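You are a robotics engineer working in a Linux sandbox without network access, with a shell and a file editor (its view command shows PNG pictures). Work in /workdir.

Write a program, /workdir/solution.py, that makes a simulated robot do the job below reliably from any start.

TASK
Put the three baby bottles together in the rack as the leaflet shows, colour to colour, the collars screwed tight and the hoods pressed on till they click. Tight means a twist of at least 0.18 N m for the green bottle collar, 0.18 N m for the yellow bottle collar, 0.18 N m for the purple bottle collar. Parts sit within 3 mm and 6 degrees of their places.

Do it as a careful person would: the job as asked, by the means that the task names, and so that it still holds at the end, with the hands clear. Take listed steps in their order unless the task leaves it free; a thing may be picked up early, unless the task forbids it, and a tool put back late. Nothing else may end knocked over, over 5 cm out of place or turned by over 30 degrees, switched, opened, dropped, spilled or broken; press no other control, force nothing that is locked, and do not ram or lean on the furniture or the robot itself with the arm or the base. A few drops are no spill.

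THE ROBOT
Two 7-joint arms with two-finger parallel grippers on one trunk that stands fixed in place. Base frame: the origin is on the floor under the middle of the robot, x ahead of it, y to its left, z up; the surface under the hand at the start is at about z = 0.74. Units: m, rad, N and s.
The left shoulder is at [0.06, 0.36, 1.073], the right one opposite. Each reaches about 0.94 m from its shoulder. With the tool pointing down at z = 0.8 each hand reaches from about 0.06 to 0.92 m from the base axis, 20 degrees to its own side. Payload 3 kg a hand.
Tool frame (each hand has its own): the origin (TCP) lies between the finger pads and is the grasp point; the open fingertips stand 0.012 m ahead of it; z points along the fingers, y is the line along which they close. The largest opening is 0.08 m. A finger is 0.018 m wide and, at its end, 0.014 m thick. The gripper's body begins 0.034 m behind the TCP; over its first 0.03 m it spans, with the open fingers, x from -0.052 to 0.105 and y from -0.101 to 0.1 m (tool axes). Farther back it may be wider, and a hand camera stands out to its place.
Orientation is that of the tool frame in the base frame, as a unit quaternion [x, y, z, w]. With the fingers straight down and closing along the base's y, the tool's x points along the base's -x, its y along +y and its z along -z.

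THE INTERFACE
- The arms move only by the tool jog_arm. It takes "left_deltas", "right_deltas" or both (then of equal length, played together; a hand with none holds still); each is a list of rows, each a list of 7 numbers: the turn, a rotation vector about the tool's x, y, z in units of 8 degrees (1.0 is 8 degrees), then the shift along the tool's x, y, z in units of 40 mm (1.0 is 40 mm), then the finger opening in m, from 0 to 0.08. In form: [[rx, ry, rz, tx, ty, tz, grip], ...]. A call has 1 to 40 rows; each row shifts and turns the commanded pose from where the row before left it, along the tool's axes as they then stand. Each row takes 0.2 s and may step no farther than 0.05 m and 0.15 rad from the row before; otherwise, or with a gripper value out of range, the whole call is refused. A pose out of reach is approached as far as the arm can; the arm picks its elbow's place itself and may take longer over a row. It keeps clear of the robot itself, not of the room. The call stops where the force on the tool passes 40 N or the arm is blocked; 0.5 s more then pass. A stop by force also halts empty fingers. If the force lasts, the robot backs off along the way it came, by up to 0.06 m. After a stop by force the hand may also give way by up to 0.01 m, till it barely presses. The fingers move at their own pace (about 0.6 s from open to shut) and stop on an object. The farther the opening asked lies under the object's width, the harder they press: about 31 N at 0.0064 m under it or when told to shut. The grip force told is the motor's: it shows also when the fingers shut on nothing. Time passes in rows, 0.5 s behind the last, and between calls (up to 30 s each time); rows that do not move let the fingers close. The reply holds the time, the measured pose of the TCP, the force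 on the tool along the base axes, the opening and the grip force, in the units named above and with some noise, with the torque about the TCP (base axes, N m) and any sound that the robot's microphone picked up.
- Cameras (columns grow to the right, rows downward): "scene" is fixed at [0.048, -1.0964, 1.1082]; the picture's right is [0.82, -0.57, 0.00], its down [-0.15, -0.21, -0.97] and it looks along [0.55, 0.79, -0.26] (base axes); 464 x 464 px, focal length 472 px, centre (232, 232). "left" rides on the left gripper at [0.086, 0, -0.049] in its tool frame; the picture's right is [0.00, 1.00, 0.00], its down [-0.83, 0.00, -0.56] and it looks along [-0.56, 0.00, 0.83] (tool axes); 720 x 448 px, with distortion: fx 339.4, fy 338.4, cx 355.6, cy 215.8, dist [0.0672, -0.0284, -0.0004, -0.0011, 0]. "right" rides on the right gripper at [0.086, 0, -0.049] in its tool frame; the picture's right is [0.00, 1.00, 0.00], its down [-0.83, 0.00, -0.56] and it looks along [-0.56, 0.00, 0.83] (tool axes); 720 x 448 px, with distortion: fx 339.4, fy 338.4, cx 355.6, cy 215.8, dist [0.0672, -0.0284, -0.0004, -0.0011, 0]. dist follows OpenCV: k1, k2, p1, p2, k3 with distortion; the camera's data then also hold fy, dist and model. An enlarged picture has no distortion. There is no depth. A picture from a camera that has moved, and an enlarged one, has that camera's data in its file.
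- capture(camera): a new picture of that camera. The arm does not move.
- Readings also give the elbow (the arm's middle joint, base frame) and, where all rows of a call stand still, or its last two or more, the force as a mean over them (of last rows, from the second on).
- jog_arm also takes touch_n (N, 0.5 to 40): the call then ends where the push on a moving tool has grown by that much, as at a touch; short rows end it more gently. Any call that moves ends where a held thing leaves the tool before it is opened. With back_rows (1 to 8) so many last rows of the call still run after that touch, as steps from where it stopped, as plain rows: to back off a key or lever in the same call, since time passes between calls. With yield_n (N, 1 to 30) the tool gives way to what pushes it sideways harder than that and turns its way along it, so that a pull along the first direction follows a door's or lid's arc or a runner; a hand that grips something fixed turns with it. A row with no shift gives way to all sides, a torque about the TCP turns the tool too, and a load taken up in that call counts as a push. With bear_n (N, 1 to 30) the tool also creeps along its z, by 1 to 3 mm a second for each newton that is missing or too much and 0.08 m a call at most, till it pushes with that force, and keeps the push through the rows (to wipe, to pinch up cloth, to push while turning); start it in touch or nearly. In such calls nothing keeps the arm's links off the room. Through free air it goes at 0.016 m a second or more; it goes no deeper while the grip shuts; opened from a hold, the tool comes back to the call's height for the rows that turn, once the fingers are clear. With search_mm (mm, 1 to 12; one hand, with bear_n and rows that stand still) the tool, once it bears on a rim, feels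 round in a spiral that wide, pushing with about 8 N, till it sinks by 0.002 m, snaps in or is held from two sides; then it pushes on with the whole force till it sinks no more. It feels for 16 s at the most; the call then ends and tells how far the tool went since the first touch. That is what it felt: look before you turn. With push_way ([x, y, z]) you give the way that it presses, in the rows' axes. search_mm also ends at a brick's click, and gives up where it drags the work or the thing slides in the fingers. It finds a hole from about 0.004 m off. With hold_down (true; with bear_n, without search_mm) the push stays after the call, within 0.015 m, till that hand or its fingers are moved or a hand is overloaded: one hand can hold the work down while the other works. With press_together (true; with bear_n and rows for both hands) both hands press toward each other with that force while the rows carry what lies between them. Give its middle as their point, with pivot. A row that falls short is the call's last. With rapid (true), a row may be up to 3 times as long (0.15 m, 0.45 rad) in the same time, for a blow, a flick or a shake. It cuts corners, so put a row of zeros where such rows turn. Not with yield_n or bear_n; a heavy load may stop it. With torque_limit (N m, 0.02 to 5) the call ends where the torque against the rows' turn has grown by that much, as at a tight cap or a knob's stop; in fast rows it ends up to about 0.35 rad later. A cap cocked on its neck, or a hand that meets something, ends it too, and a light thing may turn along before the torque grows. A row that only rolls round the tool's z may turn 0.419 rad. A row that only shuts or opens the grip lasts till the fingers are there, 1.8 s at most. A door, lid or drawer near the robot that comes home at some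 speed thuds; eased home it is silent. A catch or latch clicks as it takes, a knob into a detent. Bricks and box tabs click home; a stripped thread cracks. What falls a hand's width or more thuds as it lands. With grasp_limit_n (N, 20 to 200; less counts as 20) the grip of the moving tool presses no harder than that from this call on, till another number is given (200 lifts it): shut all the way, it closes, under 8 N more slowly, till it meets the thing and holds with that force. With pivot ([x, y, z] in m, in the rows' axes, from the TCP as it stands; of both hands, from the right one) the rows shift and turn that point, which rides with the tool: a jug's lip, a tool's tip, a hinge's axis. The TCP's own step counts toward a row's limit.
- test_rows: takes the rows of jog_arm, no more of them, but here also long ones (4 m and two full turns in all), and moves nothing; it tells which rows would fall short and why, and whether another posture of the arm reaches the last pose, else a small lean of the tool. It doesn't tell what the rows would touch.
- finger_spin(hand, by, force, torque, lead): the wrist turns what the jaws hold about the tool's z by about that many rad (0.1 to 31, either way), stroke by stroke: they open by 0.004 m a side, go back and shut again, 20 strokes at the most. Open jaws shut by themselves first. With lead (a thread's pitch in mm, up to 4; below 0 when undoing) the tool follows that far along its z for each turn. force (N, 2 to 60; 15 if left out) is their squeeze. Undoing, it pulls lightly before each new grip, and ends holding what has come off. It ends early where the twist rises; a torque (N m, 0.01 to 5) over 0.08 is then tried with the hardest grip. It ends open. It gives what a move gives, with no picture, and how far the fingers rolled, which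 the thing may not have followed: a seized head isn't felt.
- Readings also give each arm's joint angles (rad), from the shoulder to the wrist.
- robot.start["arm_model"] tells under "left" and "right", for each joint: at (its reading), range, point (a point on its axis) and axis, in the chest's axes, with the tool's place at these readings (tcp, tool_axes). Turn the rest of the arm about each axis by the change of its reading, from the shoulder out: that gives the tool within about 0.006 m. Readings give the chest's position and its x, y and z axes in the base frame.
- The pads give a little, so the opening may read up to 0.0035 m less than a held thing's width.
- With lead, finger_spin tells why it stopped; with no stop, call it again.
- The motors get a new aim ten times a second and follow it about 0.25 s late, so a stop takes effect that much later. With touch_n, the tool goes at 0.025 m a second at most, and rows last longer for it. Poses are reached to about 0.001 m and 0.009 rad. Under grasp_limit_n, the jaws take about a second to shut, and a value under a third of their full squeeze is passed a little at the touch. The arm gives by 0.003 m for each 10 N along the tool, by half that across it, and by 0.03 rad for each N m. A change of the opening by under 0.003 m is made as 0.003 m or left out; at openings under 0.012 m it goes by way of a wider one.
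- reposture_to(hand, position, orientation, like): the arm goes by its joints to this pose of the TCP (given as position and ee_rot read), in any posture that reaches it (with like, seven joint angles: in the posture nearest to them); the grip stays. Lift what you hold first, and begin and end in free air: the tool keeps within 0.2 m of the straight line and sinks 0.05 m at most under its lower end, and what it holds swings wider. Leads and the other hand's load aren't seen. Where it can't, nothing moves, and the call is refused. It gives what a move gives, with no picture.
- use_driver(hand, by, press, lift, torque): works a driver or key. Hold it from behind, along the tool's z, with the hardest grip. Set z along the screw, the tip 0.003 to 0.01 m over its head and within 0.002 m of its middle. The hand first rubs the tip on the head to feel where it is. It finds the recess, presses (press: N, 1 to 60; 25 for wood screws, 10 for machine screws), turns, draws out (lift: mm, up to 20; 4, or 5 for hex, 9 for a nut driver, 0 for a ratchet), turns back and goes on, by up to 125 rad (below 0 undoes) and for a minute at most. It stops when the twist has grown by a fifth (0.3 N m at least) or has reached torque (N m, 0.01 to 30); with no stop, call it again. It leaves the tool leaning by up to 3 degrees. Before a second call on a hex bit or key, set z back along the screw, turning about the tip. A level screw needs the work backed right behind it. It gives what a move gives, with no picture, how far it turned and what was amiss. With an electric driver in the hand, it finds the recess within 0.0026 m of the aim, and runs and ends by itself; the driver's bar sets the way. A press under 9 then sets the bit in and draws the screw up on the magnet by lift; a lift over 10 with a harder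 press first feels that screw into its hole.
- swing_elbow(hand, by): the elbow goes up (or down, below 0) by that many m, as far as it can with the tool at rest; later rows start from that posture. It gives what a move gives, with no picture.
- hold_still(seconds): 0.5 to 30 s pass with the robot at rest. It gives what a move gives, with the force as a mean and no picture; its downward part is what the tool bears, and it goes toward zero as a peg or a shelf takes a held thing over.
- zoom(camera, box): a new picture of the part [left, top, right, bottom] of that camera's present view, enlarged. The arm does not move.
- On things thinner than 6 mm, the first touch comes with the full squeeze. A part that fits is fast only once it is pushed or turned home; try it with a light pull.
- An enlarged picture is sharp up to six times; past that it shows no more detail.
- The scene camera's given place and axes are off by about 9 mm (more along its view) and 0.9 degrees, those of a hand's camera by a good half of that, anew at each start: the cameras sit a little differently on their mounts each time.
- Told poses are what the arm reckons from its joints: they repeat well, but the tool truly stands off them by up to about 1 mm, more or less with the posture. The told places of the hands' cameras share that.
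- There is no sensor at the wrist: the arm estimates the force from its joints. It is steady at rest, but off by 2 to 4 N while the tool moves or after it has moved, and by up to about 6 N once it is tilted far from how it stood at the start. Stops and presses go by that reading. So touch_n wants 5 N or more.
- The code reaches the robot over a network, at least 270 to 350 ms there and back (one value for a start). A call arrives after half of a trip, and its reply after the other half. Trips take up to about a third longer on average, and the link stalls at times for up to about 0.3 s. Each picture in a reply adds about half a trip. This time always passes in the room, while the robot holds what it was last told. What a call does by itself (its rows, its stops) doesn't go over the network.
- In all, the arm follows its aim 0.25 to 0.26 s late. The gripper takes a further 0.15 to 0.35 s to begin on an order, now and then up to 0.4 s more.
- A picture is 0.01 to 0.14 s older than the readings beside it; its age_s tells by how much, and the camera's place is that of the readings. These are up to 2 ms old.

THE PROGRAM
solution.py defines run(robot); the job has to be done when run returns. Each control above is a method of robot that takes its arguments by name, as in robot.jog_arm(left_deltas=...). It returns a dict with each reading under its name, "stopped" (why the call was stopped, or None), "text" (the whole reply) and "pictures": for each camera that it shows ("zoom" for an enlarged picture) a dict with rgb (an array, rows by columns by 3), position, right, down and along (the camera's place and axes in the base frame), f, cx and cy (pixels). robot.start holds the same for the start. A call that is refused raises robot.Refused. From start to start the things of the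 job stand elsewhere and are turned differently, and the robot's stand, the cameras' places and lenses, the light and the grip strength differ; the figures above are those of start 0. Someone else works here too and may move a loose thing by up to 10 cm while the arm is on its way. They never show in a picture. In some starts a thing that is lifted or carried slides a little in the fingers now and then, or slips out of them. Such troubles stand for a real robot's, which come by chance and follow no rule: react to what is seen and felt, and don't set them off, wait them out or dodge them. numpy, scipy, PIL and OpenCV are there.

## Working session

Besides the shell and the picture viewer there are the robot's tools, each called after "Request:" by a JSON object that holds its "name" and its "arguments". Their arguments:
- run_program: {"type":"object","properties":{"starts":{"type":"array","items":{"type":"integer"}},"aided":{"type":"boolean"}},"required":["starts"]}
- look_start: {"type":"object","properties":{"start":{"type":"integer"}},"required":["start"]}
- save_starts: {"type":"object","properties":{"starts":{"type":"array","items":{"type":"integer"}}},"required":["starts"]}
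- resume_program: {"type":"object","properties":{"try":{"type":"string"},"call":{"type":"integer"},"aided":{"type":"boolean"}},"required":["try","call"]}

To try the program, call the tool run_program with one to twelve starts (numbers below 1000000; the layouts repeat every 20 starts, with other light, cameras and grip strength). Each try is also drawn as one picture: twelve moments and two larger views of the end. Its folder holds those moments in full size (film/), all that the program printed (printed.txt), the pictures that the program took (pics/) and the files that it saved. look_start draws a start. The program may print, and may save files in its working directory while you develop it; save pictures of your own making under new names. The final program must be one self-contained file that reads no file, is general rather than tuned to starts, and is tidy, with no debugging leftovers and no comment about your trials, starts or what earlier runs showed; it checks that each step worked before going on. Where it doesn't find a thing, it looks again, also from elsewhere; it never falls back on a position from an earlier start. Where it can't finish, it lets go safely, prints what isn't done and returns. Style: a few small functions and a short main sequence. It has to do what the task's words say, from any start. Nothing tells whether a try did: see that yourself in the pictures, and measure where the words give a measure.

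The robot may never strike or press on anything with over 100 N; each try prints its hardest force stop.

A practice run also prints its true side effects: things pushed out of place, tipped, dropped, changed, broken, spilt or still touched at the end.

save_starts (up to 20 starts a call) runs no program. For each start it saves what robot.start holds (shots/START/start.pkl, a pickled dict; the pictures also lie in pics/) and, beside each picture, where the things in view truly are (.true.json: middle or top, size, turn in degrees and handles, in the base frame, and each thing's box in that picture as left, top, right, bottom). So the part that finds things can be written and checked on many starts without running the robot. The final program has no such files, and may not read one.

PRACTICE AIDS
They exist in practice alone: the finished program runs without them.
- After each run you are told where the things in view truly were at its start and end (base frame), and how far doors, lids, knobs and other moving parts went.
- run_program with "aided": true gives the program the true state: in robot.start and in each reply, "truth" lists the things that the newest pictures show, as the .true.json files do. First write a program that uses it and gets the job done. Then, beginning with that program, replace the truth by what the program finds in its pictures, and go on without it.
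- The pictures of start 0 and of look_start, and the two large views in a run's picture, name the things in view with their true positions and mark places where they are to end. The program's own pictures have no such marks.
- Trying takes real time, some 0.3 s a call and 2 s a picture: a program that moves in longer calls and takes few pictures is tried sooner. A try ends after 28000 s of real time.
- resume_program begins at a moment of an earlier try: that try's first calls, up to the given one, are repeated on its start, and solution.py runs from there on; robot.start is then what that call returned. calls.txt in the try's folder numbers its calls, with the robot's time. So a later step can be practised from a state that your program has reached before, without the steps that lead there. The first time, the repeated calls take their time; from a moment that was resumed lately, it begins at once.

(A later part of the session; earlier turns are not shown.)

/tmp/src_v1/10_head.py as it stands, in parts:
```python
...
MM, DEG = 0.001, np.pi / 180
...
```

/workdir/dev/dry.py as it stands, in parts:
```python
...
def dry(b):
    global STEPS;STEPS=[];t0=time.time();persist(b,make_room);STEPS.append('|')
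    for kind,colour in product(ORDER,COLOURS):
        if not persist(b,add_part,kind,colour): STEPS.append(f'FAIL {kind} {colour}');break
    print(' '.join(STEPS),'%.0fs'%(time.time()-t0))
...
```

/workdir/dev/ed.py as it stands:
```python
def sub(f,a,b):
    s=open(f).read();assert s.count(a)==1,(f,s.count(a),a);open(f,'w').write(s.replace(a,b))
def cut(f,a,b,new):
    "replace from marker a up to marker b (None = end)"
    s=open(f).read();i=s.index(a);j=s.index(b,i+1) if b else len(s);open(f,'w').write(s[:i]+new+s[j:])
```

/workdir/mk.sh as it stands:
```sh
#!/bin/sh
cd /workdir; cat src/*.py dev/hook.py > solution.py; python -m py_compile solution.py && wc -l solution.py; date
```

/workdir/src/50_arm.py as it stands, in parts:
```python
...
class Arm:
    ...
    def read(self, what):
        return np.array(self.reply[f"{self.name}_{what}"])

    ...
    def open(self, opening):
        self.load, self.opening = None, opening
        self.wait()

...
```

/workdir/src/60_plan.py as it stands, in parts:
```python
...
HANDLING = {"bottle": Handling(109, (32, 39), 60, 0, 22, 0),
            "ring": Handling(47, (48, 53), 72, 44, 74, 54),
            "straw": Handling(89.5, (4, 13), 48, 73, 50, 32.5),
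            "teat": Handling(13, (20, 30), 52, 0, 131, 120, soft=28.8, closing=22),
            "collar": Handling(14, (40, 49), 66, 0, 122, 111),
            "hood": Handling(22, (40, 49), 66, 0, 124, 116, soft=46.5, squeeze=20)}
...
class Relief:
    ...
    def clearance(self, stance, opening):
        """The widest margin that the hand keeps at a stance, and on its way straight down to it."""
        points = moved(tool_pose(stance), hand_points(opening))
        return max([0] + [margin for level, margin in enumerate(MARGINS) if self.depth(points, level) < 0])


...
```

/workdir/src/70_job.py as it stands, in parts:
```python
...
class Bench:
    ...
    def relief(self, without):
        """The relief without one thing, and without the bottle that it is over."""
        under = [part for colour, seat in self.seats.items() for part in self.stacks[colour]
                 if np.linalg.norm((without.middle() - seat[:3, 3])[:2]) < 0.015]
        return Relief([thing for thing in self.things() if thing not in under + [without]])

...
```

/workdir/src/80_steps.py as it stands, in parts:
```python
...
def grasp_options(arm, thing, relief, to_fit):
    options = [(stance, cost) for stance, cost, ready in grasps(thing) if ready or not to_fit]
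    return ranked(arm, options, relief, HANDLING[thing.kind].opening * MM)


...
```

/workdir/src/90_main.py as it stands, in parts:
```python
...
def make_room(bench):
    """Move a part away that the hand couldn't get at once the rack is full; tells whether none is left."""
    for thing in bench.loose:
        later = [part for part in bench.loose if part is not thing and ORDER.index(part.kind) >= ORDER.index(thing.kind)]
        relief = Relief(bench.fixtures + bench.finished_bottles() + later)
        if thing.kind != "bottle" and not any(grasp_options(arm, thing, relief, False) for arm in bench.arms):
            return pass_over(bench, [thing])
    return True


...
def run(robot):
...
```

```bash
cd /workdir && cat > /tmp/e.py <<'EOF'
exec(open('/workdir/dev/ed.py').read())
sub('src/90_main.py','''        if thing.kind != "bottle" and not any(grasp_options(arm, thing, relief, False) for arm in bench.arms):
''','''        margins = [relief.clearance(stance, HANDLING[thing.kind].opening * MM)
                   for arm in bench.arms for _, stance in grasp_options(arm, thing, relief, False)]
        if thing.kind != "bottle" and max(margins, default=0) < 5 * MM:
''')
EOF
python /tmp/e.py; ./mk.sh; python dev/dry.py 024_start42
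```

```text
1337 solution.py
024_start42 r:straw[91, 0]c6->[0.46, -0.04] | l:bottle[-45, 0]c25->[0.52, -0.08] l:bottle[0, 0]c25->[0.5, 0.1] l:ring[-79, 0]c25->[0.5, 0.12] r:straw[60, -35]c25=>[30, 45]c25 r:straw[55, 0]c25->[0.46, -0.04] r:straw[60, -35]c25=>[15, 45]c25 r:straw[90, 0]c10->[0.46, -0.04] r:straw[60, -35]c25=>[15, 45]c25 r:collar[-15, 0]c3=>[30, 0]c25 r:hood[30, 0]c6=>[30, 0]c25 8s
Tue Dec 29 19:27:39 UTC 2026
```

Request:
{"name": "run_program", "arguments": {"starts": [41,44,46,47,49,51,52,53,56,57,58,59], "aided": true}}

```text
start 41: the program ran to its end; ended at 1078 s after 640 calls; force stops 2, the hardest at 41 N; side effects: none; picture: runs/026_start41/film.png
truly, at the start (base frame, m): green banded baby bottle middle [0.547, 0.135, 0.799], turned -55.0 degrees; green handle ring middle [0.461, -0.048, 0.765], turned 106.0 degrees; vent straw middle [0.373, -0.646, 0.752], turned -159.0 degrees; bottle teat middle [0.368, 0.073, 0.759], turned 45.0 degrees; yellow banded baby bottle middle [0.718, 0.256, 0.799], turned 34.0 degrees; yellow handle ring middle [0.425, 0.152, 0.765], turned 171.0 degrees; vent straw middle [0.416, -0.373, 0.752], turned 58.0 degrees; bottle teat middle [0.531, -0.428, 0.759], turned 163.0 degrees; purple banded baby bottle middle [0.752, 0.063, 0.799], turned 119.0 degrees; purple handle ring middle [0.56, 0.263, 0.765], turned -168.0 degrees; vent straw middle [0.52, -0.535, 0.752], turned -170.0 degrees; bottle teat middle [0.414, -0.31, 0.759], turned 18.0 degrees; green bottle collar middle [0.381, -0.5, 0.75], turned 37.0 degrees; green bottle hood middle [0.384, -0.233, 0.764], turned -43.0 degrees; yellow bottle collar middle [0.363, -0.149, 0.75], turned -131.0 degrees; yellow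 bottle hood middle [0.583, -0.68, 0.764], turned 146.0 degrees
truly, at the end (base frame, m): green banded baby bottle middle [0.592, -0.074, 0.807], turned 111.0 degrees; green handle ring middle [0.591, -0.075, 0.827], turned -89.0 degrees; vent straw middle [0.592, -0.075, 0.83], turned -66.0 degrees; bottle teat middle [0.592, -0.324, 0.887], turned -19.0 degrees; yellow banded baby bottle middle [0.593, -0.198, 0.807], turned 167.0 degrees; yellow handle ring middle [0.593, -0.199, 0.827], turned 91.0 degrees; vent straw middle [0.592, -0.324, 0.83], turned 101.0 degrees; purple banded baby bottle middle [0.592, -0.323, 0.807], turned 74.0 degrees; purple handle ring middle [0.592, -0.322, 0.827], turned -91.0 degrees; vent straw middle [0.593, -0.199, 0.83], turned -87.0 degrees; green bottle collar middle [0.592, -0.074, 0.862], turned 163.0 degrees; green bottle hood middle [0.592, -0.074, 0.888], turned -27.0 degrees; yellow bottle collar middle [0.593, -0.198, 0.862], turned -155.0 degrees; yellow bottle hood middle [0.593, -0.198, 0.888], turned -170.0 degrees; purple bottle collar middle [0.592, -0.324, 0.872], turned -74.0 degrees; purple bottle hood middle [0.696, -0.549, 0.764], turned 49.0 degrees
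Trouble: the purple collar doesn't sit in its place
Trouble: the purple collar isn't where it was
Trouble: there is no way to take the purple collar
Trouble: there is no way to take the purple collar
Trouble: there is no way to take the purple collar
Trouble: there is no way to take the purple collar
Not done: the purple bottle, from its collar on

start 44: the program ran to its end; ended at 1005 s after 598 calls; force stops 2, the hardest at 42 N; side effects: none; picture: runs/026_start44/film.png
truly, at the start (base frame, m): green banded baby bottle middle [0.644, 0.2, 0.799], turned 89.0 degrees; green handle ring middle [0.553, -0.036, 0.765], turned 28.0 degrees; vent straw middle [0.838, -0.487, 0.752], turned 38.0 degrees; bottle teat middle [0.537, 0.09, 0.759], turned 124.0 degrees; yellow banded baby bottle middle [0.668, 0.067, 0.799], turned 0.0 degrees; yellow handle ring middle [0.826, 0.228, 0.765], turned -22.0 degrees; vent straw middle [0.582, -0.697, 0.752], turned 136.0 degrees; bottle teat middle [0.787, -0.009, 0.759], turned -177.0 degrees; purple banded baby bottle middle [0.842, 0.108, 0.799], turned 58.0 degrees; purple handle ring middle [0.535, 0.216, 0.765], turned 57.0 degrees; vent straw middle [0.629, -0.575, 0.752], turned -100.0 degrees; bottle teat middle [0.56, -0.129, 0.759], turned 4.0 degrees; green bottle collar middle [0.514, -0.373, 0.75], turned 150.0 degrees; green bottle hood middle [0.511, -0.519, 0.764], turned 99.0 degrees; yellow bottle collar middle [0.454, -0.29, 0.75], turned 170.0 degrees; yellow bottle hood middle [0.687, -0.676, 0.764], turned 99.0 degrees
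truly, at the end (base frame, m): green banded baby bottle middle [0.692, -0.074, 0.807], turned -118.0 degrees; green handle ring middle [0.693, -0.074, 0.827], turned -87.0 degrees; vent straw middle [0.692, -0.323, 0.83], turned 151.0 degrees; bottle teat middle [0.692, -0.198, 0.887], turned -92.0 degrees; yellow banded baby bottle middle [0.693, -0.198, 0.807], turned 170.0 degrees; yellow handle ring middle [0.692, -0.199, 0.827], turned -88.0 degrees; vent straw middle [0.692, -0.199, 0.83], turned -78.0 degrees; purple banded baby bottle middle [0.692, -0.323, 0.807], turned 0.0 degrees; purple handle ring middle [0.692, -0.324, 0.827], turned 90.0 degrees; vent straw middle [0.692, -0.075, 0.83], turned 43.0 degrees; bottle teat middle [0.692, -0.074, 0.887], turned -164.0 degrees; green bottle collar middle [0.692, -0.074, 0.862], turned -176.0 degrees; green bottle hood middle [0.692, -0.074, 0.888], turned 143.0 degrees; yellow bottle collar middle [0.693, -0.198, 0.862], turned -108.0 degrees; yellow bottle hood middle [0.693, -0.198, 0.888], turned 145.0 degrees; purple bottle collar middle [0.435, -0.482, 0.75], turned -68.0 degrees
Trouble: there is no way to take the beige teat
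Trouble: there is no way to take the beige teat
Trouble: there is no way to take the beige teat
Trouble: there is no way to take the beige teat
Trouble: there is no way to take the beige teat
Trouble: there is no way to take the beige teat
Trouble: the blue straw isn't where it was
Trouble: the jaws stopped at 0 mm on the blue straw
Trouble: the blue straw isn't where it was
Trouble: there is no way to take the beige teat
Trouble: there is no way to take the beige teat
Trouble: there is no way to take the beige teat
Trouble: there is no way to take the beige teat
Trouble: there is no way to take the beige teat
Trouble: there is no way to take the beige teat
Not done: the purple bottle, from its teat on

start 46: the program ran to its end; ended at 1409 s after 741 calls; force stops 1, the hardest at 40 N; side effects: none; picture: runs/026_start46/film.png
truly, at the start (base frame, m): green banded baby bottle middle [0.72, 0.155, 0.799], turned -92.0 degrees; green handle ring middle [0.606, 0.189, 0.765], turned -140.0 degrees; vent straw middle [0.601, -0.637, 0.752], turned -8.0 degrees; bottle teat middle [0.502, -0.002, 0.759], turned 92.0 degrees; yellow banded baby bottle middle [0.797, 0.197, 0.799], turned 96.0 degrees; yellow handle ring middle [0.461, 0.225, 0.765], turned 72.0 degrees; vent straw middle [0.704, -0.586, 0.752], turned 91.0 degrees; bottle teat middle [0.391, -0.405, 0.759], turned -153.0 degrees; purple banded baby bottle middle [0.646, 0.302, 0.799], turned -140.0 degrees; purple handle ring middle [0.539, 0.37, 0.765], turned 95.0 degrees; vent straw middle [0.52, -0.589, 0.752], turned -135.0 degrees; bottle teat middle [0.493, -0.27, 0.759], turned 95.0 degrees; green bottle collar middle [0.436, -0.077, 0.75], turned 42.0 degrees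; green bottle hood middle [0.479, -0.428, 0.764], turned 180.0 degrees; yellow bottle collar middle [0.355, -0.066, 0.75], turned 177.0 degrees; yellow bottle hood middle [0.422, -0.208, 0.764], turned 163.0 degrees
truly, at the end (base frame, m): green banded baby bottle middle [0.593, -0.024, 0.807], turned 62.0 degrees; green handle ring middle [0.592, -0.026, 0.827], turned 91.0 degrees; vent straw middle [0.593, -0.025, 0.83], turned -96.0 degrees; bottle teat middle [0.68, -0.156, 0.751], turned 89.0 degrees; yellow banded baby bottle middle [0.592, -0.15, 0.807], turned 55.0 degrees; yellow handle ring middle [0.593, -0.15, 0.827], turned 89.0 degrees; vent straw middle [0.591, -0.15, 0.83], turned 116.0 degrees; purple banded baby bottle middle [0.591, -0.273, 0.807], turned 163.0 degrees; purple handle ring middle [0.591, -0.272, 0.827], turned -90.0 degrees; vent straw middle [0.59, -0.273, 0.83], turned 93.0 degrees; bottle teat middle [0.59, -0.151, 0.887], turned 111.0 degrees; green bottle collar middle [0.593, -0.024, 0.862], turned 99.0 degrees; green bottle hood middle [0.593, -0.024, 0.888], turned -135.0 degrees; yellow bottle collar middle [0.59, -0.15, 0.872], turned 162.0 degrees; yellow bottle hood middle [0.422, -0.208, 0.764], turned 163.0 degrees; purple bottle collar middle [0.411, -0.314, 0.75], turned 120.0 degrees
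Trouble: the beige teat doesn't go into its place
Trouble: the beige teat isn't where it was
Trouble: no teat for the purple bottle is to be seen
Trouble: no teat for the purple bottle is to be seen
Trouble: there is no way to take the beige teat
Trouble: there is no way to take the beige teat
Trouble: the yellow collar doesn't sit in its place
Trouble: the yellow collar isn't where it was
Trouble: no collar for the yellow bottle is to be seen
Trouble: no collar for the yellow bottle is to be seen
Trouble: no collar for the yellow bottle is to be seen
Trouble: no collar for the yellow bottle is to be seen
Not done: the purple bottle, from its teat on
Not done: the yellow bottle, from its collar on

start 47: the program ran to its end; ended at 1097 s after 623 calls; force stops 1, the hardest at 42 N; side effects: none; picture: runs/026_start47/film.png
truly, at the start (base frame, m): green banded baby bottle middle [0.716, 0.18, 0.799], turned -114.0 degrees; green handle ring middle [0.565, -0.036, 0.765], turned 89.0 degrees; vent straw middle [0.894, -0.583, 0.752], turned -98.0 degrees; bottle teat middle [0.641, -0.261, 0.759], turned 111.0 degrees; yellow banded baby bottle middle [0.855, 0.101, 0.799], turned -22.0 degrees; yellow handle ring middle [0.652, 0.348, 0.765], turned -142.0 degrees; vent straw middle [0.65, -0.502, 0.752], turned 55.0 degrees; bottle teat middle [0.573, 0.075, 0.759], turned -45.0 degrees; purple banded baby bottle middle [0.821, 0.226, 0.799], turned -86.0 degrees; purple handle ring middle [0.6, 0.163, 0.765], turned 21.0 degrees; vent straw middle [0.546, -0.267, 0.752], turned 18.0 degrees; bottle teat middle [0.677, -0.399, 0.759], turned -142.0 degrees; green bottle collar middle [0.478, -0.4, 0.75], turned -84.0 degrees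; green bottle hood middle [0.909, -0.485, 0.764], turned 145.0 degrees; yellow bottle collar middle [0.638, -0.16, 0.75], turned 127.0 degrees; yellow bottle hood middle [0.557, -0.382, 0.764], turned 136.0 degrees
truly, at the end (base frame, m): green banded baby bottle middle [0.743, -0.024, 0.807], turned -135.0 degrees; green handle ring middle [0.743, -0.024, 0.827], turned 90.0 degrees; vent straw middle [0.743, -0.024, 0.83], turned -10.0 degrees; bottle teat middle [0.743, -0.276, 0.887], turned -88.0 degrees; yellow banded baby bottle middle [0.742, -0.15, 0.807], turned -66.0 degrees; yellow handle ring middle [0.581, -0.071, 0.758], turned 180.0 degrees; vent straw middle [0.65, -0.502, 0.752], turned 55.0 degrees; bottle teat middle [0.744, -0.024, 0.887], turned -65.0 degrees; purple banded baby bottle middle [0.744, -0.275, 0.807], turned 42.0 degrees; purple handle ring middle [0.743, -0.275, 0.827], turned -91.0 degrees; vent straw middle [0.743, -0.276, 0.83], turned 23.0 degrees; bottle teat middle [0.677, -0.399, 0.759], turned -142.0 degrees; green bottle collar middle [0.743, -0.024, 0.862], turned 180.0 degrees; green bottle hood middle [0.743, -0.024, 0.888], turned 14.0 degrees; yellow bottle collar middle [0.638, -0.16, 0.75], turned 127.0 degrees; yellow bottle hood middle [0.557, -0.382, 0.764], turned 136.0 degrees
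Trouble: the yellow bottle left the fingers
Trouble: the yellow ring left the fingers
Trouble: the hand met something over the yellow ring
Trouble: the hand met something over the yellow ring
Trouble: the hand met something over the yellow ring
Trouble: the hand met something over the yellow ring
Trouble: the hand met something over the yellow ring
Not done: the yellow bottle, from its ring on

start 49: the program ran to its end; ended at 1423 s after 690 calls; force stops 2, the hardest at 47 N; side effects: bb handles purple on the floor; picture: runs/026_start49/film.png
truly, at the start (base frame, m): green banded baby bottle middle [0.846, 0.135, 0.799], turned 159.0 degrees; green handle ring middle [0.602, 0.035, 0.765], turned -2.0 degrees; vent straw middle [0.539, -0.614, 0.752], turned -131.0 degrees; bottle teat middle [0.622, -0.064, 0.759], turned -92.0 degrees; yellow banded baby bottle middle [0.708, 0.031, 0.799], turned -21.0 degrees; yellow handle ring middle [0.602, 0.185, 0.765], turned 177.0 degrees; vent straw middle [0.839, -0.66, 0.752], turned -98.0 degrees; bottle teat middle [0.494, -0.2, 0.759], turned -101.0 degrees; purple banded baby bottle middle [0.752, 0.126, 0.799], turned 147.0 degrees; purple handle ring middle [0.671, 0.313, 0.765], turned -173.0 degrees; vent straw middle [0.662, -0.55, 0.752], turned 26.0 degrees; bottle teat middle [0.497, -0.517, 0.759], turned -89.0 degrees; green bottle collar middle [0.524, -0.405, 0.75], turned -161.0 degrees; green bottle hood middle [0.63, -0.325, 0.764], turned 25.0 degrees; yellow bottle collar middle [0.501, 0.124, 0.75], turned 25.0 degrees; yellow bottle hood middle [0.807, -0.505, 0.764], turned 53.0 degrees
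truly, at the end (base frame, m): green banded baby bottle middle [0.743, -0.075, 0.807], turned -56.0 degrees; green handle ring middle [0.743, -0.075, 0.827], turned -89.0 degrees; vent straw middle [0.539, -0.614, 0.752], turned -131.0 degrees; yellow banded baby bottle middle [0.743, -0.198, 0.807], turned -35.0 degrees; yellow handle ring middle [0.743, -0.199, 0.827], turned -90.0 degrees; vent straw middle [0.743, -0.074, 0.83], turned -72.0 degrees; bottle teat middle [0.494, -0.2, 0.759], turned -101.0 degrees; purple banded baby bottle middle [0.742, -0.323, 0.807], turned 104.0 degrees; purple handle ring middle [0.35, -0.515, 0.018], turned 78.0 degrees; vent straw middle [0.742, -0.199, 0.83], turned 116.0 degrees; bottle teat middle [0.742, -0.199, 0.887], turned -29.0 degrees; green bottle collar middle [0.743, -0.075, 0.862], turned -99.0 degrees; green bottle hood middle [0.743, -0.075, 0.888], turned 74.0 degrees; yellow bottle collar middle [0.742, -0.199, 0.873], turned 13.0 degrees; yellow bottle hood middle [0.807, -0.505, 0.764], turned 53.0 degrees; purple bottle collar middle [0.534, -0.138, 0.75], turned 179.0 degrees
Trouble: the purple ring isn't where it was
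Trouble: no ring for the purple bottle is to be seen
Trouble: no ring for the purple bottle is to be seen
Trouble: no ring for the purple bottle is to be seen
Trouble: no ring for the purple bottle is to be seen
Trouble: no ring for the purple bottle is to be seen
Trouble: the yellow collar doesn't sit in its place
Trouble: the yellow collar isn't where it was
Trouble: no collar for the yellow bottle is to be seen
Trouble: no collar for the yellow bottle is to be seen
Trouble: no collar for the yellow bottle is to be seen
Trouble: no collar for the yellow bottle is to be seen
Not done: the purple bottle, from its ring on
Not done: the yellow bottle, from its collar on

start 51: the program ran to its end; ended at 1211 s after 686 calls; force stops 3, the hardest at 41 N; side effects: none; picture: runs/026_start51/film.png
truly, at the start (base frame, m): green banded baby bottle middle [0.714, 0.215, 0.799], turned 113.0 degrees; green handle ring middle [0.477, 0.094, 0.765], turned 110.0 degrees; vent straw middle [0.453, -0.321, 0.752], turned 90.0 degrees; bottle teat middle [0.414, -0.009, 0.759], turned -41.0 degrees; yellow banded baby bottle middle [0.622, 0.123, 0.799], turned -34.0 degrees; yellow handle ring middle [0.636, 0.393, 0.765], turned -5.0 degrees; vent straw middle [0.688, -0.431, 0.776], turned -106.0 degrees; bottle teat middle [0.374, 0.074, 0.759], turned 113.0 degrees; purple banded baby bottle middle [0.619, 0.229, 0.799], turned -64.0 degrees; purple handle ring middle [0.491, 0.233, 0.765], turned 151.0 degrees; vent straw middle [0.434, -0.603, 0.752], turned -169.0 degrees; bottle teat middle [0.476, -0.224, 0.759], turned -63.0 degrees; green bottle collar middle [0.514, -0.393, 0.75], turned 7.0 degrees; green bottle hood middle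 [0.372, -0.414, 0.764], turned -32.0 degrees; yellow bottle collar middle [0.349, -0.335, 0.75], turned 85.0 degrees; yellow bottle hood middle [0.472, -0.477, 0.764], turned 20.0 degrees
truly, at the end (base frame, m): green banded baby bottle middle [0.593, -0.024, 0.807], turned -96.0 degrees; green handle ring middle [0.594, -0.025, 0.827], turned -91.0 degrees; vent straw middle [0.592, -0.149, 0.83], turned -58.0 degrees; bottle teat middle [0.593, -0.148, 0.887], turned 115.0 degrees; yellow banded baby bottle middle [0.593, -0.149, 0.807], turned 122.0 degrees; yellow handle ring middle [0.593, -0.149, 0.827], turned -90.0 degrees; vent straw middle [0.681, -0.404, 0.78], turned -15.0 degrees; bottle teat middle [0.374, 0.074, 0.759], turned 113.0 degrees; purple banded baby bottle middle [0.592, -0.273, 0.807], turned -109.0 degrees; purple handle ring middle [0.592, -0.274, 0.827], turned -90.0 degrees; vent straw middle [0.593, -0.025, 0.83], turned -71.0 degrees; bottle teat middle [0.593, -0.025, 0.887], turned 133.0 degrees; green bottle collar middle [0.593, -0.024, 0.862], turned 26.0 degrees; green bottle hood middle [0.593, -0.024, 0.888], turned 15.0 degrees; yellow bottle collar middle [0.593, -0.149, 0.862], turned -167.0 degrees; yellow bottle hood middle [0.593, -0.149, 0.888], turned 50.0 degrees
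Trouble: the blue straw isn't where it was
Trouble: the blue straw left the fingers
Trouble: no straw for the purple bottle is to be seen
Trouble: no straw for the purple bottle is to be seen
Trouble: no straw for the purple bottle is to be seen
Trouble: no straw for the purple bottle is to be seen
Trouble: no straw for the purple bottle is to be seen
Not done: the purple bottle, from its straw on

start 52: the program ran to its end; ended at 1290 s after 751 calls; force stops 0; side effects: none; picture: runs/026_start52/film.png
truly, at the start (base frame, m): green banded baby bottle middle [0.595, 0.269, 0.799], turned 115.0 degrees; green handle ring middle [0.579, 0.093, 0.765], turned 0.0 degrees; vent straw middle [0.56, -0.672, 0.752], turned 125.0 degrees; bottle teat middle [0.462, 0.103, 0.759], turned -21.0 degrees; yellow banded baby bottle middle [0.698, 0.166, 0.799], turned -149.0 degrees; yellow handle ring middle [0.481, 0.316, 0.765], turned -158.0 degrees; vent straw middle [0.639, -0.498, 0.752], turned 180.0 degrees; bottle teat middle [0.557, -0.226, 0.759], turned -129.0 degrees; purple banded baby bottle middle [0.836, 0.283, 0.799], turned 152.0 degrees; purple handle ring middle [0.541, 0.181, 0.765], turned 7.0 degrees; vent straw middle [0.748, -0.616, 0.752], turned -129.0 degrees; bottle teat middle [0.437, -0.158, 0.759], turned 172.0 degrees; green bottle collar middle [0.487, -0.232, 0.75], turned -102.0 degrees; green bottle hood middle [0.57, -0.49, 0.764], turned 56.0 degrees; yellow bottle collar middle [0.591, 0.021, 0.75], turned -174.0 degrees; yellow bottle hood middle [0.501, -0.396, 0.764], turned 173.0 degrees
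truly, at the end (base frame, m): green banded baby bottle middle [0.693, -0.025, 0.807], turned -90.0 degrees; green handle ring middle [0.692, -0.026, 0.827], turned -89.0 degrees; vent straw middle [0.693, -0.149, 0.83], turned -88.0 degrees; bottle teat middle [0.693, -0.275, 0.887], turned 106.0 degrees; yellow banded baby bottle middle [0.693, -0.149, 0.807], turned -17.0 degrees; yellow handle ring middle [0.692, -0.149, 0.827], turned 90.0 degrees; vent straw middle [0.694, -0.025, 0.83], turned -96.0 degrees; bottle teat middle [0.693, -0.025, 0.887], turned 74.0 degrees; purple banded baby bottle middle [0.693, -0.275, 0.807], turned -90.0 degrees; purple handle ring middle [0.693, -0.276, 0.827], turned -88.0 degrees; vent straw middle [0.693, -0.275, 0.83], turned -125.0 degrees; bottle teat middle [0.692, -0.149, 0.887], turned 19.0 degrees; green bottle collar middle [0.693, -0.025, 0.862], turned -60.0 degrees; green bottle hood middle [0.693, -0.025, 0.888], turned 104.0 degrees; yellow bottle collar middle [0.693, -0.149, 0.862], turned -124.0 degrees; yellow bottle hood middle [0.693, -0.149, 0.888], turned -176.0 degrees
Trouble: the purple bottle left the fingers
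Trouble: the blue straw left the fingers
Trouble: the blue straw doesn't go into its place

start 53: the program ran to its end; ended at 1093 s after 659 calls; force stops 0; side effects: none; picture: runs/026_start53/film.png
truly, at the start (base frame, m): green banded baby bottle middle [0.673, 0.321, 0.799], turned 126.0 degrees; green handle ring middle [0.496, 0.146, 0.765], turned 120.0 degrees; vent straw middle [0.434, -0.449, 0.752], turned -149.0 degrees; bottle teat middle [0.402, -0.107, 0.759], turned 138.0 degrees; yellow banded baby bottle middle [0.769, 0.17, 0.799], turned -69.0 degrees; yellow handle ring middle [0.532, 0.412, 0.765], turned -160.0 degrees; vent straw middle [0.771, -0.463, 0.752], turned 120.0 degrees; bottle teat middle [0.357, 0.004, 0.759], turned 52.0 degrees; purple banded baby bottle middle [0.781, 0.34, 0.799], turned 126.0 degrees; purple handle ring middle [0.468, 0.285, 0.765], turned 30.0 degrees; vent straw middle [0.524, -0.541, 0.752], turned 92.0 degrees; bottle teat middle [0.516, -0.294, 0.759], turned 66.0 degrees; green bottle collar middle [0.491, -0.142, 0.75], turned 65.0 degrees; green bottle hood middle [0.443, -0.225, 0.764], turned 37.0 degrees; yellow bottle collar middle [0.441, 0.015, 0.75], turned -22.0 degrees; yellow bottle hood middle [0.53, -0.419, 0.764], turned -91.0 degrees
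truly, at the end (base frame, m): green banded baby bottle middle [0.643, 0.075, 0.807], turned -116.0 degrees; green handle ring middle [0.643, 0.074, 0.827], turned -89.0 degrees; vent straw middle [0.643, -0.051, 0.83], turned -73.0 degrees; yellow banded baby bottle middle [0.643, -0.05, 0.807], turned 69.0 degrees; yellow handle ring middle [0.643, -0.051, 0.827], turned 91.0 degrees; vent straw middle [0.642, -0.175, 0.83], turned -64.0 degrees; purple banded baby bottle middle [0.641, -0.175, 0.807], turned -123.0 degrees; purple handle ring middle [0.642, -0.176, 0.827], turned -90.0 degrees; vent straw middle [0.643, 0.075, 0.83], turned -52.0 degrees; green bottle collar middle [0.643, 0.075, 0.862], turned 82.0 degrees; green bottle hood middle [0.643, 0.075, 0.888], turned 38.0 degrees; yellow bottle collar middle [0.643, -0.05, 0.862], turned -13.0 degrees; yellow bottle hood middle [0.643, -0.05, 0.888], turned -61.0 degrees; purple bottle collar middle [0.641, -0.175, 0.862], turned 112.0 degrees; purple bottle hood middle [0.641, -0.175, 0.888], turned 165.0 degrees

start 56: the program ran to its end; ended at 893 s after 539 calls; force stops 1, the hardest at 48 N; side effects: none; picture: runs/026_start56/film.png
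truly, at the start (base frame, m): green banded baby bottle middle [0.473, 0.351, 0.799], turned -61.0 degrees; green handle ring middle [0.372, -0.034, 0.765], turned 90.0 degrees; vent straw middle [0.781, -0.61, 0.752], turned -66.0 degrees; bottle teat middle [0.526, 0.178, 0.759], turned -18.0 degrees; yellow banded baby bottle middle [0.485, -0.264, 0.799], turned -107.0 degrees; yellow handle ring middle [0.398, 0.237, 0.765], turned 143.0 degrees; vent straw middle [0.37, -0.381, 0.752], turned 160.0 degrees; bottle teat middle [0.503, -0.554, 0.759], turned -161.0 degrees; purple banded baby bottle middle [0.592, 0.032, 0.799], turned -103.0 degrees; purple handle ring middle [0.415, 0.114, 0.765], turned -179.0 degrees; vent straw middle [0.478, -0.447, 0.752], turned -38.0 degrees; bottle teat middle [0.379, -0.148, 0.759], turned 108.0 degrees; green bottle collar middle [0.478, -0.359, 0.75], turned 154.0 degrees; green bottle hood middle [0.347, -0.471, 0.764], turned 176.0 degrees; yellow bottle collar middle [0.46, -0.146, 0.75], turned -125.0 degrees; yellow bottle hood middle [0.531, -0.641, 0.764], turned -38.0 degrees
truly, at the end (base frame, m): green banded baby bottle middle [0.594, -0.076, 0.807], turned -121.0 degrees; green handle ring middle [0.436, -0.054, 0.758], turned 89.0 degrees; vent straw middle [0.592, -0.324, 0.83], turned 66.0 degrees; yellow banded baby bottle middle [0.592, -0.201, 0.807], turned 79.0 degrees; yellow handle ring middle [0.593, -0.201, 0.827], turned -89.0 degrees; vent straw middle [0.592, -0.201, 0.83], turned -82.0 degrees; bottle teat middle [0.503, -0.554, 0.759], turned -161.0 degrees; purple banded baby bottle middle [0.593, -0.324, 0.807], turned 46.0 degrees; purple handle ring middle [0.592, -0.325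, 0.827], turned 89.0 degrees; vent straw middle [0.478, -0.447, 0.752], turned -38.0 degrees; bottle teat middle [0.592, -0.201, 0.887], turned -87.0 degrees; green bottle collar middle [0.478, -0.359, 0.75], turned 154.0 degrees; green bottle hood middle [0.347, -0.471, 0.764], turned 176.0 degrees; yellow bottle collar middle [0.592, -0.201, 0.862], turned -31.0 degrees; yellow bottle hood middle [0.592, -0.201, 0.888], turned -7.0 degrees; purple bottle collar middle [0.593, -0.324, 0.862], turned -57.0 degrees
Trouble: the jaws stopped at 0 mm on the green ring
Trouble: the green ring isn't where it was
Trouble: the hand met something over the green ring
Trouble: the hand met something over the green ring
Trouble: the hand met something over the green ring
Trouble: the hand met something over the green ring
Not done: the green bottle, from its ring on

start 57: the program ran to its end; ended at 579 s after 318 calls; force stops 0; side effects: none; picture: runs/026_start57/film.png
truly, at the start (base frame, m): green banded baby bottle middle [0.722, 0.079, 0.799], turned -150.0 degrees; green handle ring middle [0.603, 0.0, 0.765], turned 177.0 degrees; vent straw middle [0.704, -0.619, 0.752], turned -178.0 degrees; bottle teat middle [0.49, -0.205, 0.759], turned 50.0 degrees; yellow banded baby bottle middle [0.636, 0.168, 0.799], turned 95.0 degrees; yellow handle ring middle [0.873, 0.096, 0.765], turned -131.0 degrees; vent straw middle [0.862, -0.596, 0.752], turned 140.0 degrees; bottle teat middle [0.611, -0.227, 0.759], turned -53.0 degrees; purple banded baby bottle middle [0.548, 0.239, 0.799], turned -15.0 degrees; purple handle ring middle [0.611, 0.09, 0.765], turned -6.0 degrees; vent straw middle [0.601, -0.637, 0.752], turned -90.0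 degrees; bottle teat middle [0.471, -0.409, 0.759], turned 104.0 degrees; green bottle collar middle [0.546, -0.128, 0.75], turned 62.0 degrees; green bottle hood middle [0.535, -0.335, 0.764], turned -20.0 degrees; yellow bottle collar middle [0.776, -0.006, 0.75], turned 18.0 degrees; yellow bottle hood middle [0.665, -0.74, 0.764], turned 105.0 degrees
truly, at the end (base frame, m): green banded baby bottle middle [0.741, -0.125, 0.807], turned 17.0 degrees; green handle ring middle [0.74, -0.124, 0.827], turned 91.0 degrees; vent straw middle [0.704, -0.619, 0.752], turned -178.0 degrees; bottle teat middle [0.49, -0.205, 0.759], turned 50.0 degrees; yellow banded baby bottle middle [0.742, -0.249, 0.807], turned 63.0 degrees; yellow handle ring middle [0.742, -0.249, 0.827], turned -90.0 degrees; vent straw middle [0.862, -0.596, 0.752], turned 140.0 degrees; bottle teat middle [0.741, -0.125, 0.887], turned 126.0 degrees; purple banded baby bottle middle [0.741, -0.375, 0.807], turned -59.0 degrees; purple handle ring middle [0.74, -0.375, 0.827], turned -90.0 degrees; vent straw middle [0.741, -0.124, 0.83], turned 131.0 degrees; bottle teat middle [0.471, -0.409, 0.759], turned 104.0 degrees; green bottle collar middle [0.741, -0.125, 0.862], turned 112.0 degrees; green bottle hood middle [0.741, -0.125, 0.888], turned -1.0 degrees; yellow bottle collar middle [0.776, -0.006, 0.75], turned 18.0 degrees; yellow bottle hood middle [0.665, -0.74, 0.764], turned 105.0 degrees
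Trouble: there is no way to take the blue straw
Trouble: there is no way to take the blue straw
Trouble: there is no way to take the blue straw
Trouble: there is no way to take the blue straw
Trouble: there is no way to take the blue straw
Trouble: there is no way to take the blue straw
Trouble: there is no way to take the blue straw
Trouble: there is no way to take the blue straw
Trouble: there is no way to take the blue straw
Trouble: there is no way to take the blue straw
Trouble: there is no way to take the blue straw
Trouble: there is no way to take the blue straw
Trouble: there is no way to take the blue straw
Trouble: there is no way to take the blue straw
Trouble: there is no way to take the blue straw
Trouble: there is no way to take the blue straw
Trouble: there is no way to take the blue straw
Trouble: there is no way to take the blue straw
Not done: the yellow bottle, from its straw on
Not done: the purple bottle, from its straw on

start 58: the program ran to its end; ended at 1384 s after 707 calls; force stops 3, the hardest at 45 N; side effects: none; picture: runs/026_start58/film.png
truly, at the start (base frame, m): green banded baby bottle middle [0.489, 0.188, 0.799], turned 155.0 degrees; green handle ring middle [0.371, 0.247, 0.765], turned -6.0 degrees; vent straw middle [0.673, -0.581, 0.752], turned -117.0 degrees; bottle teat middle [0.329, -0.183, 0.759], turned -23.0 degrees; yellow banded baby bottle middle [0.415, 0.071, 0.799], turned 12.0 degrees; yellow handle ring middle [0.362, -0.059, 0.765], turned -139.0 degrees; vent straw middle [0.483, -0.554, 0.752], turned -159.0 degrees; bottle teat middle [0.557, 0.073, 0.759], turned -92.0 degrees; purple banded baby bottle middle [0.643, 0.262, 0.799], turned -33.0 degrees; purple handle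 ring middle [0.294, 0.107, 0.765], turned 100.0 degrees; vent straw middle [0.498, -0.713, 0.752], turned -91.0 degrees; bottle teat middle [0.494, 0.043, 0.759], turned -179.0 degrees; green bottle collar middle [0.345, -0.541, 0.75], turned 37.0 degrees; green bottle hood middle [0.34, -0.632, 0.764], turned 77.0 degrees; yellow bottle collar middle [0.316, -0.406, 0.75], turned -44.0 degrees; yellow bottle hood middle [0.407, -0.386, 0.764], turned 169.0 degrees
truly, at the end (base frame, m): green banded baby bottle middle [0.542, -0.074, 0.807], turned -38.0 degrees; green handle ring middle [0.542, -0.075, 0.827], turned -89.0 degrees; vent straw middle [0.351, -0.045, 0.752], turned -7.0 degrees; bottle teat middle [0.542, -0.074, 0.887], turned 158.0 degrees; yellow banded baby bottle middle [0.542, -0.198, 0.807], turned -18.0 degrees; yellow handle ring middle [0.542, -0.198, 0.827], turned -91.0 degrees; vent straw middle [0.32, -0.049, 0.758], turned 139.0 degrees; bottle teat middle [0.557, 0.073, 0.759], turned -92.0 degrees; purple banded baby bottle middle [0.541, -0.324, 0.807], turned -106.0 degrees; purple handle ring middle [0.541, -0.324, 0.827], turned 89.0 degrees; vent straw middle [0.541, -0.074, 0.83], turned 87.0 degrees; bottle teat middle [0.494, 0.043, 0.759], turned -179.0 degrees; green bottle collar middle [0.542, -0.074, 0.862], turned -162.0 degrees; green bottle hood middle [0.542, -0.074, 0.888], turned 153.0 degrees; yellow bottle collar middle [0.316, -0.406, 0.75], turned -44.0 degrees; yellow bottle hood middle [0.407, -0.386, 0.764], turned 169.0 degrees
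Trouble: the blue straw left the fingers
Trouble: the blue straw isn't where it was
Trouble: the blue straw isn't where it was
Trouble: the blue straw isn't where it was
Trouble: the blue straw isn't where it was
Trouble: the blue straw isn't where it was
Trouble: the blue straw isn't where it was
Trouble: the blue straw isn't where it was
Trouble: the blue straw isn't where it was
Trouble: the blue straw isn't where it was
Trouble: the blue straw isn't where it was
Trouble: the blue straw isn't where it was
Trouble: the green collar doesn't sit in its place
Trouble: the green collar doesn't sit in its place
Not done: the yellow bottle, from its straw on
Not done: the purple bottle, from its straw on

start 59: the program ran to its end; ended at 1091 s after 683 calls; force stops 2, the hardest at 41 N; side effects: none; picture: runs/026_start59/film.png
truly, at the start (base frame, m): green banded baby bottle middle [0.584, 0.101, 0.799], turned -166.0 degrees; green handle ring middle [0.414, 0.084, 0.765], turned -9.0 degrees; vent straw middle [0.663, -0.497, 0.752], turned 100.0 degrees; bottle teat middle [0.332, -0.006, 0.759], turned -25.0 degrees; yellow banded baby bottle middle [0.578, 0.392, 0.799], turned 47.0 degrees; yellow handle ring middle [0.407, 0.248, 0.765], turned -178.0 degrees; vent straw middle [0.326, -0.507, 0.752], turned 77.0 degrees; bottle teat middle [0.617, -0.028, 0.759], turned 172.0 degrees; purple banded baby bottle middle [0.586, 0.241, 0.799], turned 1.0 degrees; purple handle ring middle [0.405, 0.169, 0.765], turned 1.0 degrees; vent straw middle [0.288, -0.467, 0.751], turned 102.0 degrees; bottle teat middle [0.445, -0.323, 0.759], turned -97.0 degrees; green bottle collar middle [0.414, -0.086, 0.75], turned 173.0 degrees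; green bottle hood middle [0.363, -0.312, 0.764], turned -99.0 degrees; yellow bottle collar middle [0.307, 0.101, 0.75], turned 85.0 degrees; yellow bottle hood middle [0.449, -0.502, 0.764], turned 55.0 degrees
truly, at the end (base frame, m): green banded baby bottle middle [0.543, -0.024, 0.807], turned 2.0 degrees; green handle ring middle [0.543, -0.024, 0.827], turned -88.0 degrees; vent straw middle [0.543, -0.024, 0.83], turned -46.0 degrees; yellow banded baby bottle middle [0.542, -0.15, 0.807], turned 151.0 degrees; yellow handle ring middle [0.543, -0.151, 0.827], turned -90.0 degrees; vent straw middle [0.542, -0.275, 0.83], turned 167.0 degrees; purple banded baby bottle middle [0.542, -0.275, 0.807], turned 157.0 degrees; purple handle ring middle [0.541, -0.275, 0.827], turned -89.0 degrees; vent straw middle [0.543, -0.15, 0.83], turned -49.0 degrees; bottle teat middle [0.542, -0.025, 0.887], turned 114.0 degrees; green bottle collar middle [0.543, -0.024, 0.862], turned -107.0 degrees; green bottle hood middle [0.543, -0.024, 0.888], turned -82.0 degrees; yellow bottle collar middle [0.542, -0.15, 0.862], turned 75.0 degrees; yellow bottle hood middle [0.542, -0.15, 0.888], turned 130.0 degrees; purple bottle collar middle [0.542, -0.275, 0.862], turned 6.0 degrees; purple bottle hood middle [0.542, -0.275, 0.888], turned 149.0 degrees
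Trouble: there is no way to take the blue straw
Trouble: there is no way to take the blue straw
Trouble: there is no way to take the blue straw
Trouble: there is no way to take the blue straw
Trouble: there is no way to take the blue straw
Trouble: there is no way to take the blue straw
Trouble: the beige teat left the fingers
```

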